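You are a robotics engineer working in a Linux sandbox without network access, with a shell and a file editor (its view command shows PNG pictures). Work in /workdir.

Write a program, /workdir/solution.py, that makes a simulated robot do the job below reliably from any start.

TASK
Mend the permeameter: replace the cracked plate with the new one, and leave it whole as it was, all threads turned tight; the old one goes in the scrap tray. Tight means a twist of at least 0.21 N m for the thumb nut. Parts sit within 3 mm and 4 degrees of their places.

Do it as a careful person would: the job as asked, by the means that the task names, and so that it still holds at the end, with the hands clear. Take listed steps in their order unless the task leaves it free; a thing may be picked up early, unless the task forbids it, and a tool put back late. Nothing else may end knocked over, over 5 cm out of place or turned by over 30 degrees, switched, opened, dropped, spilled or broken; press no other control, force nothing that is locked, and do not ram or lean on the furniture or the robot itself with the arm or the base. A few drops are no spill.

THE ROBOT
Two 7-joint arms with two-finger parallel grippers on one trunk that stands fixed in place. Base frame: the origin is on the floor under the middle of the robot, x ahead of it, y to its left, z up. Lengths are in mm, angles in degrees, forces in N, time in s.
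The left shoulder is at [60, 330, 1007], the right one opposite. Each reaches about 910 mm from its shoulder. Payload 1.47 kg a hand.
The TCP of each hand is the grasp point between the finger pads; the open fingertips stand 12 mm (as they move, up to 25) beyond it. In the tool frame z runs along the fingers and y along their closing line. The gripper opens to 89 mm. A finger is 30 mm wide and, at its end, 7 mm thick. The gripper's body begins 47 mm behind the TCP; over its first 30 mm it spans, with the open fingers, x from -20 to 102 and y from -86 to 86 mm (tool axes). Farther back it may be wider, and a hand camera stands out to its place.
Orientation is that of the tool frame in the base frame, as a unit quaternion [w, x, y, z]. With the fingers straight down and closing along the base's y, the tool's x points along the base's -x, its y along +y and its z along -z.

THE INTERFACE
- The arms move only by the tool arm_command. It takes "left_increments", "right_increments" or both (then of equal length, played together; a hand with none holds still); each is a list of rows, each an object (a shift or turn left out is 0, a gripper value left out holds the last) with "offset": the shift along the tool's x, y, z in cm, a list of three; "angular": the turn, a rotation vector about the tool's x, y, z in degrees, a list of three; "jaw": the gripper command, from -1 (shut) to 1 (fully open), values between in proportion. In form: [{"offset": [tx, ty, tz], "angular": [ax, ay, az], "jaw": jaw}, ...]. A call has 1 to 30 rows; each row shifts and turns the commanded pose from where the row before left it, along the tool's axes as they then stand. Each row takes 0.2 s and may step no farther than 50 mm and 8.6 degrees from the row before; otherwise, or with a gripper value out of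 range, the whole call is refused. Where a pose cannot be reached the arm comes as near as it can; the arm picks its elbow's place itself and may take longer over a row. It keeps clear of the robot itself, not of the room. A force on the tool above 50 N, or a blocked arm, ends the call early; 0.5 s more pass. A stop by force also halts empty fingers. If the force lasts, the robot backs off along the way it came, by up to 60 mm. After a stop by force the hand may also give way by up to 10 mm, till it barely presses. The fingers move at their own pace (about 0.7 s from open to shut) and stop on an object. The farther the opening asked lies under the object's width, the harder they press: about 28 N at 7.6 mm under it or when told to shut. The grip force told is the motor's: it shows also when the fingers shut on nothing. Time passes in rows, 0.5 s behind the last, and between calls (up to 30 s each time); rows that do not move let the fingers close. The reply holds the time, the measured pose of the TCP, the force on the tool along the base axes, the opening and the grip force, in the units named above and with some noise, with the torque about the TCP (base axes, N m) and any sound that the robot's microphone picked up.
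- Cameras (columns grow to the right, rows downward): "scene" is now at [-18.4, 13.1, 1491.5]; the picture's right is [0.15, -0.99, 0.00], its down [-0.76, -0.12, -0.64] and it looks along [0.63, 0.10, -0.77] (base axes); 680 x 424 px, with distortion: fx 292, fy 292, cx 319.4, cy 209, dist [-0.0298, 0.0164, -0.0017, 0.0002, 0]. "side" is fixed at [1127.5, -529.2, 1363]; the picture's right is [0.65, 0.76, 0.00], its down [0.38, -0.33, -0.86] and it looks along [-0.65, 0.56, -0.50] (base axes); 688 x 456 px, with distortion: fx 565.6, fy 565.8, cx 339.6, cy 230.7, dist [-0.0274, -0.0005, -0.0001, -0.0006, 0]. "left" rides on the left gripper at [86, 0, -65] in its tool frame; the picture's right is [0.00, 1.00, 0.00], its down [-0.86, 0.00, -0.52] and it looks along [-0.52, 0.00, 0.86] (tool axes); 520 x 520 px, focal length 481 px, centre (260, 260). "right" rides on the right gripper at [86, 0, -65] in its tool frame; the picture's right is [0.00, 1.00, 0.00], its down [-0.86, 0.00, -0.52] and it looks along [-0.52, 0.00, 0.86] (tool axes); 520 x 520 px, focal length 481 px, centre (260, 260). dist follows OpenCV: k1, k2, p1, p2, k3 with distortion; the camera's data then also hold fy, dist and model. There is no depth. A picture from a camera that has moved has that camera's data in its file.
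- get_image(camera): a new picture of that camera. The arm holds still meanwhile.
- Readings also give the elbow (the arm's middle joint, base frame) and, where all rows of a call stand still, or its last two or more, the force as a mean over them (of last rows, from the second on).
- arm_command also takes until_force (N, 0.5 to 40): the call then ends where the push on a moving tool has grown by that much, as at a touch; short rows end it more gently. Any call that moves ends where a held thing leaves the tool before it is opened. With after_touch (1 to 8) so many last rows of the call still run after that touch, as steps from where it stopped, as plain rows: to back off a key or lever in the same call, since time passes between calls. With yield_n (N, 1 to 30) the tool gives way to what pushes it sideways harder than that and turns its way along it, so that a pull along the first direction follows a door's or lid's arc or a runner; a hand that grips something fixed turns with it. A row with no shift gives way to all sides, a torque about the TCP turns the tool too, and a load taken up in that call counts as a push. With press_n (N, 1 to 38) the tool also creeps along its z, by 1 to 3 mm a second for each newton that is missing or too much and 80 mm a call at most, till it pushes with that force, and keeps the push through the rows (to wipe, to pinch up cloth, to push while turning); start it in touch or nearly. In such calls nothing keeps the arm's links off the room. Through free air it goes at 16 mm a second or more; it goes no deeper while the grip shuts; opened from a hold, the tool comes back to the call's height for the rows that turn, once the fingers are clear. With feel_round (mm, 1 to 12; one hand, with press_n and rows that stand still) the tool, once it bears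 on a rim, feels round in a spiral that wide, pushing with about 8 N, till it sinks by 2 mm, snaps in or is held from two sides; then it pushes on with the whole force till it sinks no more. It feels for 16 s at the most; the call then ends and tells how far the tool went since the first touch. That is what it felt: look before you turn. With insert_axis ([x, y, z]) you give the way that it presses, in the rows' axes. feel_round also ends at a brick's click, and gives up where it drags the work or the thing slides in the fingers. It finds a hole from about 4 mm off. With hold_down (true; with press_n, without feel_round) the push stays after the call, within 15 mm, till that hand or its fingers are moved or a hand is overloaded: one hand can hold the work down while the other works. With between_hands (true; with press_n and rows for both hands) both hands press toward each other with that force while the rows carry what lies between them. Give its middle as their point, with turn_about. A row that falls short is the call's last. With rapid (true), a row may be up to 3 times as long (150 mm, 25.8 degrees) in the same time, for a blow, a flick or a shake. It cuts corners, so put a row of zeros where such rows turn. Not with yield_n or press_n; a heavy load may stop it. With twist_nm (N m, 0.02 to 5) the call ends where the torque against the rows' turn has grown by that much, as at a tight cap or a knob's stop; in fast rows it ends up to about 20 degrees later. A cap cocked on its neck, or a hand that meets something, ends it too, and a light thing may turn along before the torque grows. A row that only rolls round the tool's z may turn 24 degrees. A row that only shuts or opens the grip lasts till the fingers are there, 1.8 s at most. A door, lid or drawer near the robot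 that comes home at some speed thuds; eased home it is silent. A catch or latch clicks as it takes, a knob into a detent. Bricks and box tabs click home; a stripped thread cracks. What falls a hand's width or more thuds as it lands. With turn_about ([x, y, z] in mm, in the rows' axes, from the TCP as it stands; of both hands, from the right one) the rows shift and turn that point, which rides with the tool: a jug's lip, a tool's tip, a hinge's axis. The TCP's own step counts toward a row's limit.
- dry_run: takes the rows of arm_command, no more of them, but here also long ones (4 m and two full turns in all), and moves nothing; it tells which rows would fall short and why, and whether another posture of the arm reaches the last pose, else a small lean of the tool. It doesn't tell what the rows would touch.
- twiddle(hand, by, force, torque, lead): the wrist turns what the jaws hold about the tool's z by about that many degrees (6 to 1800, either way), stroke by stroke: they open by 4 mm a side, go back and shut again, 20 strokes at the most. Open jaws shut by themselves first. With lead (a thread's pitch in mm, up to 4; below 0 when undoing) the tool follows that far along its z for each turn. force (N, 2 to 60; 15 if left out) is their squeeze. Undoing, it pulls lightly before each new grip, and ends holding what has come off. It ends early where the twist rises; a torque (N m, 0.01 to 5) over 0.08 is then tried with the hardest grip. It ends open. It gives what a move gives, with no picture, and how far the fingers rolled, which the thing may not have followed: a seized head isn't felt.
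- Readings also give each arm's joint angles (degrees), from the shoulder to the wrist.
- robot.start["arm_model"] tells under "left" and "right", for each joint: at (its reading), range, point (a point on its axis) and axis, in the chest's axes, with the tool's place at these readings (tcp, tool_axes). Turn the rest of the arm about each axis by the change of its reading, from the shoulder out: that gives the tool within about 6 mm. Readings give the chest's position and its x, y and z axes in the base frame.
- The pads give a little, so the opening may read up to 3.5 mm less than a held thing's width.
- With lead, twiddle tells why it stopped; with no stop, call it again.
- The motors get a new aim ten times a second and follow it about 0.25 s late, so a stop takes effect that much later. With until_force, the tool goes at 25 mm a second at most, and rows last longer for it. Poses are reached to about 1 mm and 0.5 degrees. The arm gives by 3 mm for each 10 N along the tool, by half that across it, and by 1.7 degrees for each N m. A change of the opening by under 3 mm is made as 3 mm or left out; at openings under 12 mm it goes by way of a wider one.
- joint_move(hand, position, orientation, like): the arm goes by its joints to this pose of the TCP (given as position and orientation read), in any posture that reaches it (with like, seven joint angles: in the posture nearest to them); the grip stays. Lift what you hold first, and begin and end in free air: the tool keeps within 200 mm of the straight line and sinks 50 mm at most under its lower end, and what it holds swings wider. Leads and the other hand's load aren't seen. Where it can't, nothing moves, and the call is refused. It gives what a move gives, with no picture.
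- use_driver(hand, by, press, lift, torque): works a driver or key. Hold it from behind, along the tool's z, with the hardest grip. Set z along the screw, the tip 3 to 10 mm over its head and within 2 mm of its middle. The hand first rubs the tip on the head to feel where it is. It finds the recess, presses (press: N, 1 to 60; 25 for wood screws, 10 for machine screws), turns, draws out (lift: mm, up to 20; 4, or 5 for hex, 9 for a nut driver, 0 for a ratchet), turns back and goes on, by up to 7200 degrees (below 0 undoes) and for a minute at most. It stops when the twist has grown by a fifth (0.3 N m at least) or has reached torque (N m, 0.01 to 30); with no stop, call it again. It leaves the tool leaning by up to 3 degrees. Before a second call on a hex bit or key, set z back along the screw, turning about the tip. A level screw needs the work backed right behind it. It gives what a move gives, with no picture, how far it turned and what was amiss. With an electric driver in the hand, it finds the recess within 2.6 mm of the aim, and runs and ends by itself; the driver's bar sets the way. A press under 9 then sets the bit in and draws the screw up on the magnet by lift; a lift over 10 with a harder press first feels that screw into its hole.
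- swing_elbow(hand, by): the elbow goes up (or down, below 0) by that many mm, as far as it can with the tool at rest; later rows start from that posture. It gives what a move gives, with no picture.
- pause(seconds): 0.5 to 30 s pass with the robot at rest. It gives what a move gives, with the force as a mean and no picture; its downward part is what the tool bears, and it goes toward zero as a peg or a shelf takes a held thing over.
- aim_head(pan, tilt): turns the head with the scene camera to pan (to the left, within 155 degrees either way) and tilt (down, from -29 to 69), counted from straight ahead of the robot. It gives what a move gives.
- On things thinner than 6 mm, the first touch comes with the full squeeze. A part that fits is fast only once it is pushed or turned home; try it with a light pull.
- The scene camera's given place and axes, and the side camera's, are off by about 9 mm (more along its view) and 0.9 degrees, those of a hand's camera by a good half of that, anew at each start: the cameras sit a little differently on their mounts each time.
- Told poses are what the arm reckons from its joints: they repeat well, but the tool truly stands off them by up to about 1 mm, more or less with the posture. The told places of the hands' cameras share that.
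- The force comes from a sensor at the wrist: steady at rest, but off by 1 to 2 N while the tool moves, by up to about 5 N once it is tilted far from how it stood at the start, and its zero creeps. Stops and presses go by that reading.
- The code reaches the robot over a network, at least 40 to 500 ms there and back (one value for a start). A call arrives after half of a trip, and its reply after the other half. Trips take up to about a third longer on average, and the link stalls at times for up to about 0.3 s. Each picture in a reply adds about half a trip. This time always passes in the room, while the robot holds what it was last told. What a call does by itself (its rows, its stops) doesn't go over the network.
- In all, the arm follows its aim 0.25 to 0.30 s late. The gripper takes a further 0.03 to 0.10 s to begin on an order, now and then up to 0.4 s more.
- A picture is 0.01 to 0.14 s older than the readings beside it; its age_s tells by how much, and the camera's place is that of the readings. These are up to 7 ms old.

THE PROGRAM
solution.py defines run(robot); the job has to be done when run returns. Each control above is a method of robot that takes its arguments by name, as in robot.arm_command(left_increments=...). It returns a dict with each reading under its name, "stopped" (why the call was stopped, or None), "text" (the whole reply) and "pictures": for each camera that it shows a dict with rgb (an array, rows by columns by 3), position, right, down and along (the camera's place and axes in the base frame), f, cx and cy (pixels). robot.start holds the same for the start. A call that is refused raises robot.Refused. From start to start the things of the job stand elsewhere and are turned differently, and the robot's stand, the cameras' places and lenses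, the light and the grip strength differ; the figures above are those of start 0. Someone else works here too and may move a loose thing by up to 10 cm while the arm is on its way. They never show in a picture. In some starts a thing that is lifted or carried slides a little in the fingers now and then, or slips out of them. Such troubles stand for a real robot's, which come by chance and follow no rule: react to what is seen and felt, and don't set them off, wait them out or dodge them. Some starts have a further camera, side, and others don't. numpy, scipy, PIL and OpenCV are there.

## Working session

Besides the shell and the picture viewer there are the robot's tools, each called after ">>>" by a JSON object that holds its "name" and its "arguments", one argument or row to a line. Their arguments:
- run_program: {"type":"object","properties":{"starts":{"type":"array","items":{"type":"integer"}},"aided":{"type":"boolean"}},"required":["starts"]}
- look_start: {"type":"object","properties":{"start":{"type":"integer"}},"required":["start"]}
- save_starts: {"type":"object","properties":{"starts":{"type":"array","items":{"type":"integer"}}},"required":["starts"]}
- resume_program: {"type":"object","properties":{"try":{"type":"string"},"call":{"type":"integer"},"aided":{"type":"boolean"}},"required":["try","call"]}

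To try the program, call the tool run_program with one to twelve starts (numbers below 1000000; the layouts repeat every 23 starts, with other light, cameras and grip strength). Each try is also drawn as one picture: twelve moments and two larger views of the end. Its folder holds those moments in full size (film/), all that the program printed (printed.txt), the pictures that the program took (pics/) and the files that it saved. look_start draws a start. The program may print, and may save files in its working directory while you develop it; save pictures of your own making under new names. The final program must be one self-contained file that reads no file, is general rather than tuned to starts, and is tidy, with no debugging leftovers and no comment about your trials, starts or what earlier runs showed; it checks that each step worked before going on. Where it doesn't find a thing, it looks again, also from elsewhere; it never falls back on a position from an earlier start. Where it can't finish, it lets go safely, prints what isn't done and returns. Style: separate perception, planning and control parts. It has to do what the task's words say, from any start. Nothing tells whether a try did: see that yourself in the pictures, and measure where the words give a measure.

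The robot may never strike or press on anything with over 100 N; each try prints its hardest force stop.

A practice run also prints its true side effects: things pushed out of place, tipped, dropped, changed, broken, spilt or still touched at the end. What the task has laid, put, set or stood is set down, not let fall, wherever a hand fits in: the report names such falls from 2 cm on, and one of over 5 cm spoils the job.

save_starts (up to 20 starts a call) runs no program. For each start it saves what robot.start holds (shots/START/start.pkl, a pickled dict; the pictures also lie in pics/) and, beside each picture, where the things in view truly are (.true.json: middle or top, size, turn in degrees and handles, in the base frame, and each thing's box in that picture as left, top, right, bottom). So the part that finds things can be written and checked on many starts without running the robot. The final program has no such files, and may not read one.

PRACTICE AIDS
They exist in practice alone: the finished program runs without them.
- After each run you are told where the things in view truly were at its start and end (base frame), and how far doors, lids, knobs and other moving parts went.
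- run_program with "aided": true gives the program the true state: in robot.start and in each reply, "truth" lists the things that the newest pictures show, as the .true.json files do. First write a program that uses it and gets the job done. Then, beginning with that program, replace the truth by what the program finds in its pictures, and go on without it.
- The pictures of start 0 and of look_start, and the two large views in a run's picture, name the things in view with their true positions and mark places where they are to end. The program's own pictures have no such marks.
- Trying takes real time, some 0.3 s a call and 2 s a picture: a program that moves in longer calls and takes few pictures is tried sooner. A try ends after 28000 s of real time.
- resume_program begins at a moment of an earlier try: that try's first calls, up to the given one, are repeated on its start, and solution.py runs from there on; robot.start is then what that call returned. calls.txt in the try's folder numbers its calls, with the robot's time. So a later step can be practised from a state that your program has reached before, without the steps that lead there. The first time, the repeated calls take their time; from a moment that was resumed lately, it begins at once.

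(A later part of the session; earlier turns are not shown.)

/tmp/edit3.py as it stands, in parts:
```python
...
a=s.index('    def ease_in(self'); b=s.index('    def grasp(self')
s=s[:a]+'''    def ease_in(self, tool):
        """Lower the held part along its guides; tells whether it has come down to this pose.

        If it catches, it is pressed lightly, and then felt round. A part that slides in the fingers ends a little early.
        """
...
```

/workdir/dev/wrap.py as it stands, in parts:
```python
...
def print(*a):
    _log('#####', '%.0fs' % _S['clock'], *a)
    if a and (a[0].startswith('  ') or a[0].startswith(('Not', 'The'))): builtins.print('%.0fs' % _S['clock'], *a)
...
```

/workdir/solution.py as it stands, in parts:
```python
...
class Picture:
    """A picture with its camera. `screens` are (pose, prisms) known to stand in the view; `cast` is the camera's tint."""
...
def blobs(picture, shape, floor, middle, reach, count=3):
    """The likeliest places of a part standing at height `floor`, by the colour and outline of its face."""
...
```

View /workdir/runs/041_start167/film.png

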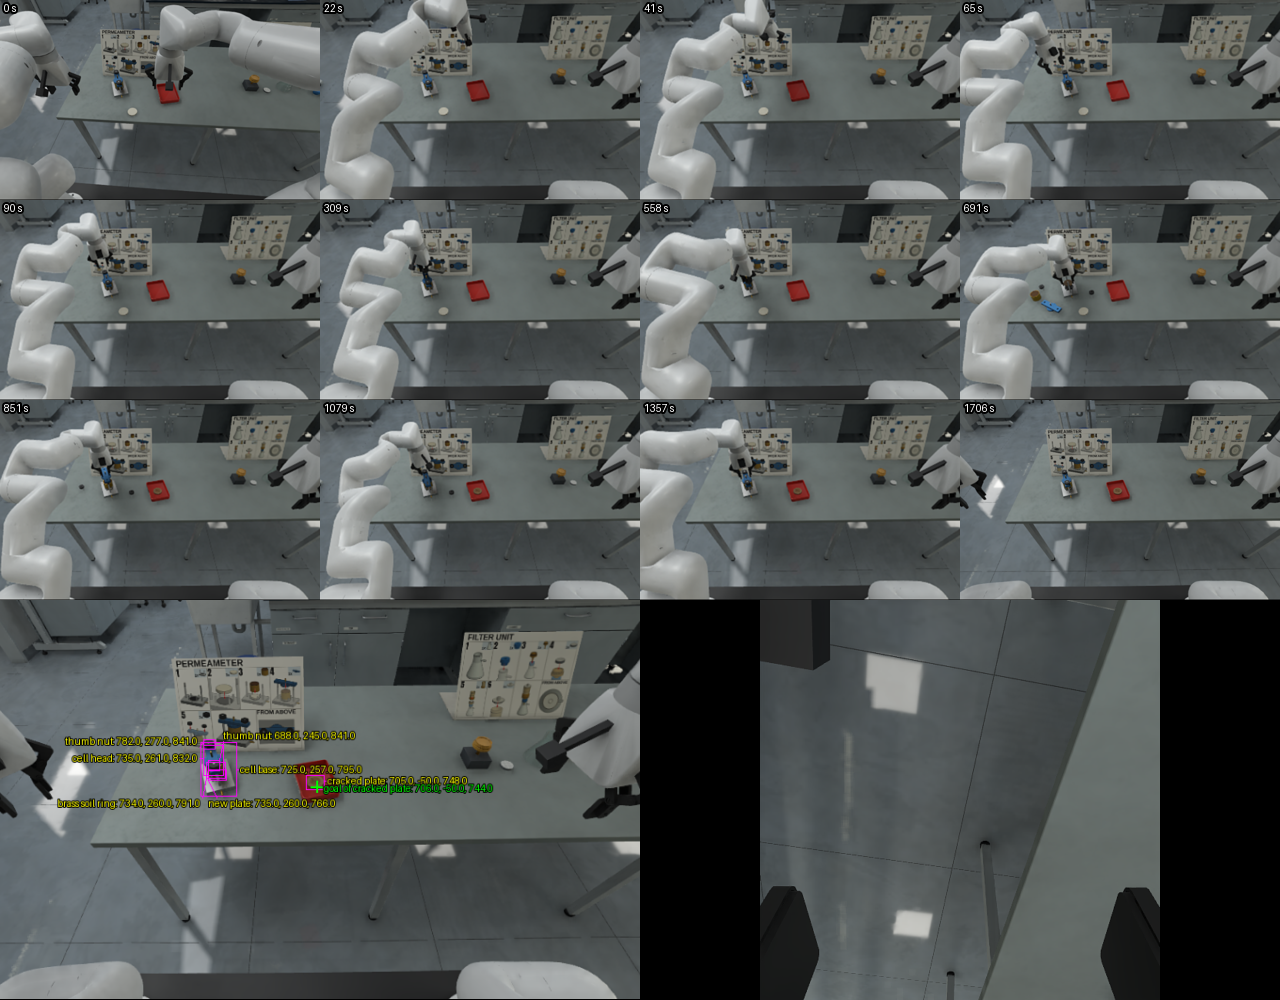

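View /workdir/runs/041_start171/film.png

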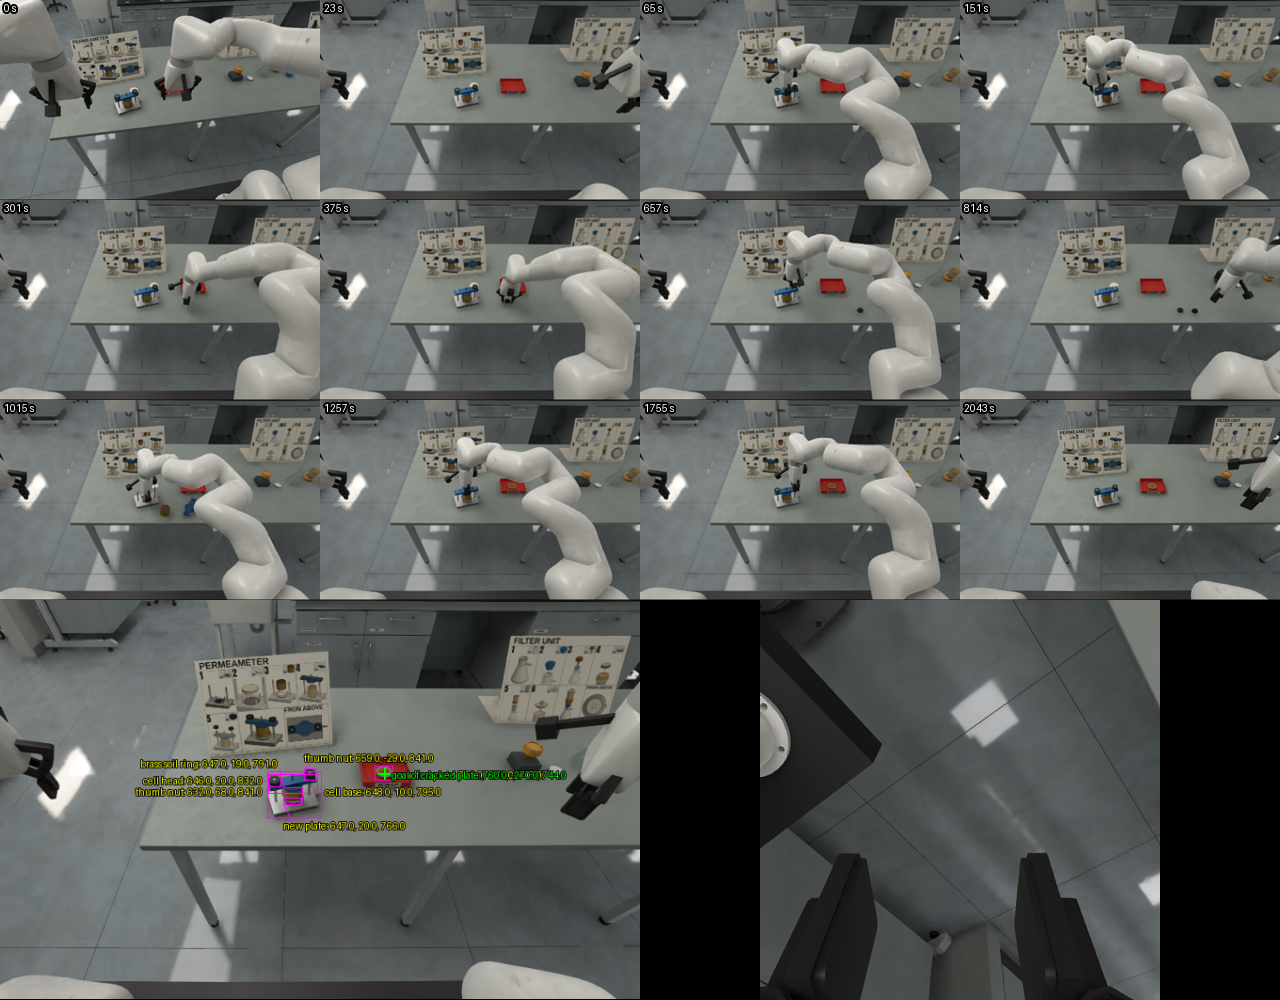

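```bash
cd /workdir && python3 - <<'EOF'
import json, glob, os, numpy as np, cv2
from PIL import Image
import solution as S
def load(f):
    d=json.load(open(f)); d['rgb']=np.array(Image.open(f[:-4]+'png').convert('RGB')); return d
for run,lo,hi in (('041_start169',200,330),('041_start172',180,330)):
    print(run)
    for f in sorted(glob.glob(f'runs/{run}/pics/*.json')):
        n=int(os.path.basename(f)[:3])
        if not lo<=n<=hi or 'scene' in f or 'side' in f: continue
        d=load(f); p=S.Picture(d)
        c=np.array(d['position']); a=np.array(d['along']); mid=c+a*(740-c[2])/a[2]
        b=S.blobs(p,S.NEW_PLATE,740,mid,160,1)
        print(' ',os.path.basename(f),np.round(c),[(round(s,2),np.round(pl[:2,3])) for s,pl in b if s>0.6])
EOF
```

```text
041_start169
  203_right.json [626. -12. 844.] []
  214_right.json [ 848. -150. 1074.] []
  217_right.json [ 853. -149. 1054.] []
  223_left.json [644.  17. 976.] []
  227_left.json [834.  62. 991.] [(0.99, array([769.,  91.]))]
  232_left.json [836.  62. 896.] [(0.96, array([768.,  91.]))]
  241_left.json [ 838.   61. 1057.] [(0.99, array([746.,   1.]))]
  244_left.json [ 719.  -78. 1087.] [(0.99, array([748.,  -6.]))]
  247_left.json [ 830.  245. 1087.] [(0.96, array([741.,   4.]))]
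  250_left.json [716. 206. 977.] []
  253_left.json [831. 262. 965.] []
  256_left.json [840.  60. 994.] [(0.98, array([746.,  -1.]))]
  260_left.json [710. -92. 965.] [(1.0, array([748.,  -7.]))]
  263_left.json [644.  -2. 970.] [(0.99, array([739.,  -9.]))]
  269_left.json [644.  16. 976.] []
  273_left.json [805. -32. 992.] [(0.99, array([749.,   3.]))]
  277_left.json [809. -33. 898.] [(0.96, array([748.,   5.]))]
  285_left.json [809. -31. 856.] []
  298_left.json [643. 389. 976.] [(0.99, array([563., 386.]))]
  302_left.json [642. 390. 882.] [(0.96, array([559., 385.]))]
  310_left.json [642. 390. 840.] []
  314_left.json [645.  17. 881.] []
041_start172
  183_right.json [460.  72. 986.] [(0.85, array([564., -53.]))]
  186_right.json [484. 201. 957.] [(0.88, array([567., -47.]))]
  190_right.json [629.  75. 987.] [(0.86, array([574., -51.]))]
  193_right.json [ 700. -104.  957.] [(0.88, array([575., -56.]))]
  196_right.json [ 568. -119.  976.] [(0.88, array([571., -59.]))]
  200_right.json [570. 102. 976.] [(0.89, array([570., -49.]))]
  204_right.json [570. 102. 882.] []
  212_right.json [569. 101. 839.] []
  223_right.json [ 826. -108. 1069.] []
  226_right.json [ 832. -106. 1048.] []
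  232_left.json [745.  32. 976.] []
  236_left.json [ 641. -108.  977.] [(0.95, array([568., -61.]))]
  240_left.json [ 641. -108.  882.] [(0.96, array([566., -60.]))]
  249_right.json [ 717.   24. 1022.] [(0.87, array([530., -82.]))]
  252_right.json [ 740. -158. 1072.] [(0.89, array([533., -89.]))]
  255_right.json [ 579.  142. 1073.] [(0.9, array([525., -78.]))]
  258_right.json [492.   9. 988.] [(0.87, array([519., -84.]))]
  261_right.json [531. 135. 957.] [(0.86, array([522., -78.]))]
  264_right.json [659.  -9. 986.] [(0.86, array([530., -83.]))]
  268_right.json [ 707. -194.  955.] [(0.87, array([531., -91.]))]
  271_right.json [ 574. -194.  975.] [(0.88, array([527., -90.]))]
  277_left.json [746.  33. 977.] []
  281_left.json [ 590. -146.  976.] [(0.96, array([520., -94.]))]
  285_left.json [ 590. -146.  882.] [(0.96, array([520., -93.]))]
  293_left.json [ 590. -145.  840.] []
  297_left.json [746.  35. 880.] []
  306_left.json [745.  35. 976.] [(0.94, array([656.,  71.]))]
  310_left.json [745.  35. 976.] [(0.94, array([656.,  71.]))]
  314_left.json [816. 149. 977.] [(0.96, array([648.,  56.]))]
  318_left.json [817. 150. 898.] []
  323_left.json [817. 150. 855.] []
  326_left.json [746.  35. 896.] []
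```

```bash
cd /workdir && ls runs/041_start167/film && python3 - <<'EOF'
import json, glob, os, numpy as np, cv2
from PIL import Image
import solution as S
tiles=[]
for run in sorted(glob.glob('runs/04[01]_start*')):
    fs=sorted(glob.glob(run+'/pics/*_left.png')+glob.glob(run+'/pics/*_right.png'),key=lambda f:int(os.path.basename(f).split('_')[0]))
    im=cv2.resize(np.array(Image.open(fs[-1]).convert('RGB'))[60:460,60:460],(220,220),interpolation=cv2.INTER_AREA)
    cv2.putText(im,run[-3:],(4,18),0,0.6,(255,255,0),2); tiles.append(im)
Image.fromarray(np.vstack([np.hstack(tiles[i:i+6]) for i in range(0,24,6)])).save('/tmp/ends.png')
def load(f):
    d=json.load(open(f)); d['rgb']=np.array(Image.open(f[:-4]+'png').convert('RGB')); return d
for f in sorted(glob.glob('runs/041_start167/pics/*.json')):
    n=int(os.path.basename(f)[:3])
    if not 250<=n<=400 or 'scene' in f or 'side' in f: continue
    d=load(f); p=S.Picture(d)
    c=np.array(d['position']); a=np.array(d['along']); mid=c+a*(740-c[2])/a[2]
    b=S.blobs(p,S.NUT,740,mid,160,2)
    print(' ',os.path.basename(f),np.round(c),[(round(s,2),np.round(pl[:2,3])) for s,pl in b if s>0.6])
EOF
grep -h "^  " runs/04[01]_start*/printed.txt | sort | uniq -c; grep -l "^  " runs/04[01]_start*/printed.txt; for r in runs/04[01]_start*; do cmp -s $r/solution.py solution.py || echo differs $r; done
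```

```text
00_0s.png
01_22s.png
02_41s.png
03_65s.png
04_90s.png
05_309s.png
06_558s.png
07_691s.png
08_851s.png
09_1079s.png
10_1357s.png
11_1706s.png
  250_left.json [746. 467. 898.] []
  255_left.json [747. 468. 854.] [(0.66, array([588., 493.]))]
  258_left.json [815. 288. 895.] []
  274_left.json [816. 288. 975.] [(0.79, array([700., 116.])), (0.62, array([654., 108.]))]
  278_left.json [815. 288. 976.] [(0.78, array([700., 117.])), (0.64, array([652., 147.]))]
  282_left.json [626. 413. 976.] [(0.62, array([592., 197.]))]
  286_left.json [627. 414. 896.] []
  291_left.json [626. 414. 853.] []
  294_left.json [816. 289. 950.] [(0.7, array([703., 122.]))]
  304_left.json [815. 289. 976.] [(0.77, array([699., 115.])), (0.65, array([651., 147.]))]
  308_left.json [816. 289. 976.] [(0.76, array([700., 117.])), (0.65, array([652., 147.]))]
  312_left.json [855. 307. 982.] [(0.61, array([668., 295.]))]
  316_left.json [835. 456. 976.] [(0.95, array([751., 438.])), (0.63, array([647., 346.]))]
  320_left.json [835. 455. 887.] []
  324_left.json [ 861.  508. 1066.] [(0.94, array([785., 486.])), (0.65, array([735., 388.]))]
  327_left.json [ 831.  326. 1094.] [(0.71, array([782., 484.])), (0.66, array([658., 470.]))]
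  330_left.json [ 758.  660. 1095.] [(0.95, array([785., 490.])), (0.68, array([675., 450.]))]
  333_left.json [685. 567. 978.] [(0.86, array([782., 492.])), (0.66, array([914., 532.]))]
  337_left.json [754. 669. 965.] [(0.86, array([785., 492.])), (0.64, array([821., 386.]))]
  340_left.json [865. 508. 992.] [(0.97, array([785., 486.])), (0.62, array([739., 408.]))]
  343_left.json [831. 316. 964.] [(0.81, array([781., 484.])), (0.64, array([763., 592.]))]
  346_left.json [730. 358. 970.] [(0.86, array([779., 487.])), (0.63, array([915., 521.]))]
  352_left.json [856. 306. 984.] [(0.61, array([670., 295.])), (0.61, array([716., 163.]))]
  356_left.json [857. 506. 989.] [(0.95, array([785., 487.])), (0.62, array([719., 399.]))]
  360_left.json [861. 507. 898.] [(0.85, array([786., 487.]))]
  366_left.json [860. 507. 856.] []
  377_left.json [835. 446. 976.] [(0.97, array([751., 429.])), (0.63, array([645., 341.]))]
  381_left.json [835. 446. 887.] [(0.89, array([753., 431.]))]
  386_left.json [835. 446. 844.] []
  389_left.json [858. 306. 958.] [(0.68, array([705., 120.]))]
      1   the fingers came down on something beside the new plate
      1   the fingers closed to 39 mm, not on the cracked plate
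      2   the fingers closed to 39 mm, not on the new plate
      2   the head slipped out of the fingers
      1   the soil ring has fallen over
      1   the soil ring slipped out of the fingers
      5   the thumb nut has fallen over
      1   the thumb nut lies where this hand can't grip it
      4   the thumb nut slipped out of the fingers
runs/040_start150/printed.txt
runs/040_start151/printed.txt
runs/040_start153/printed.txt
runs/040_start156/printed.txt
runs/040_start158/printed.txt
runs/041_start167/printed.txt
runs/041_start169/printed.txt
runs/041_start171/printed.txt
runs/041_start172/printed.txt
```

View /tmp/ends.png

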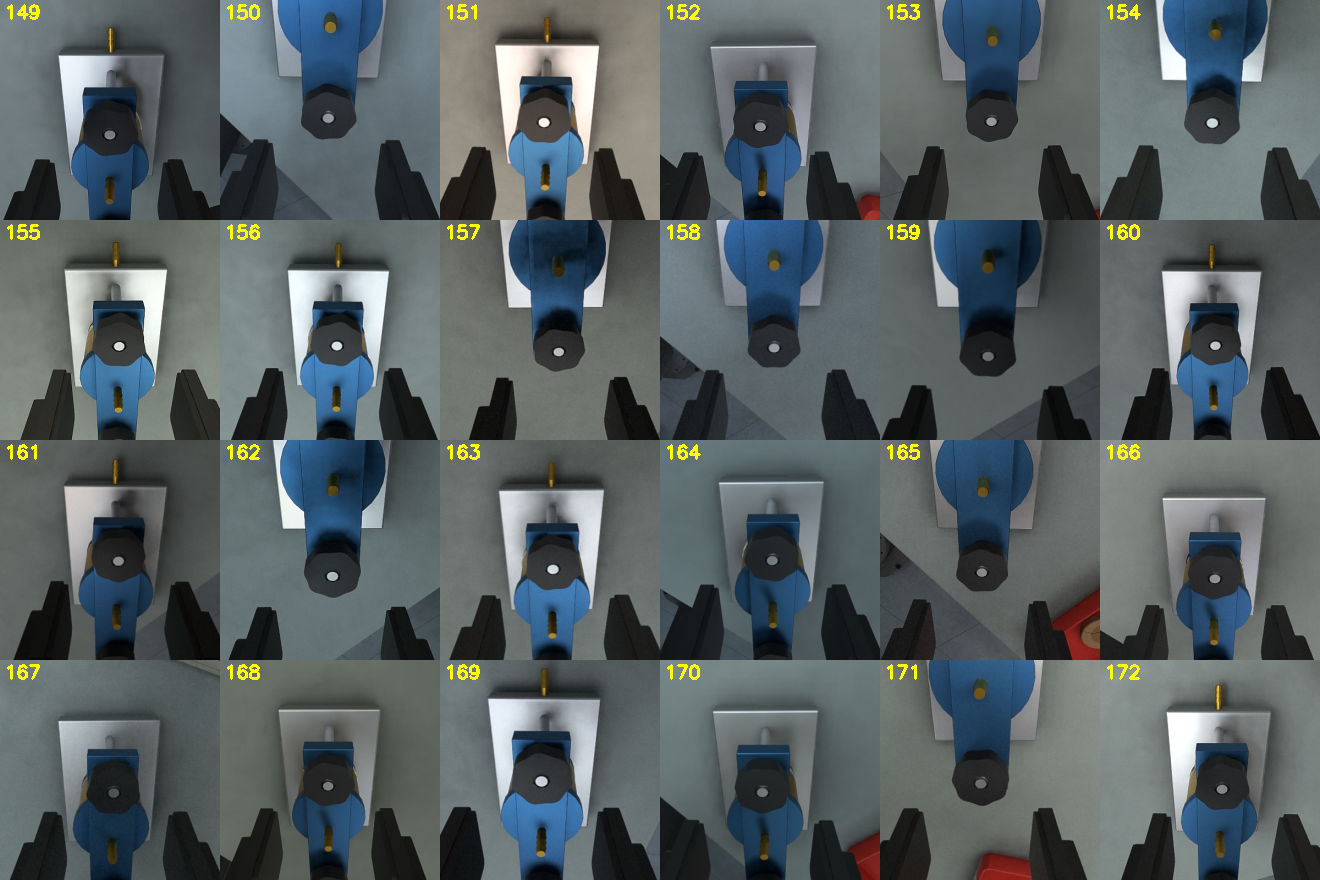

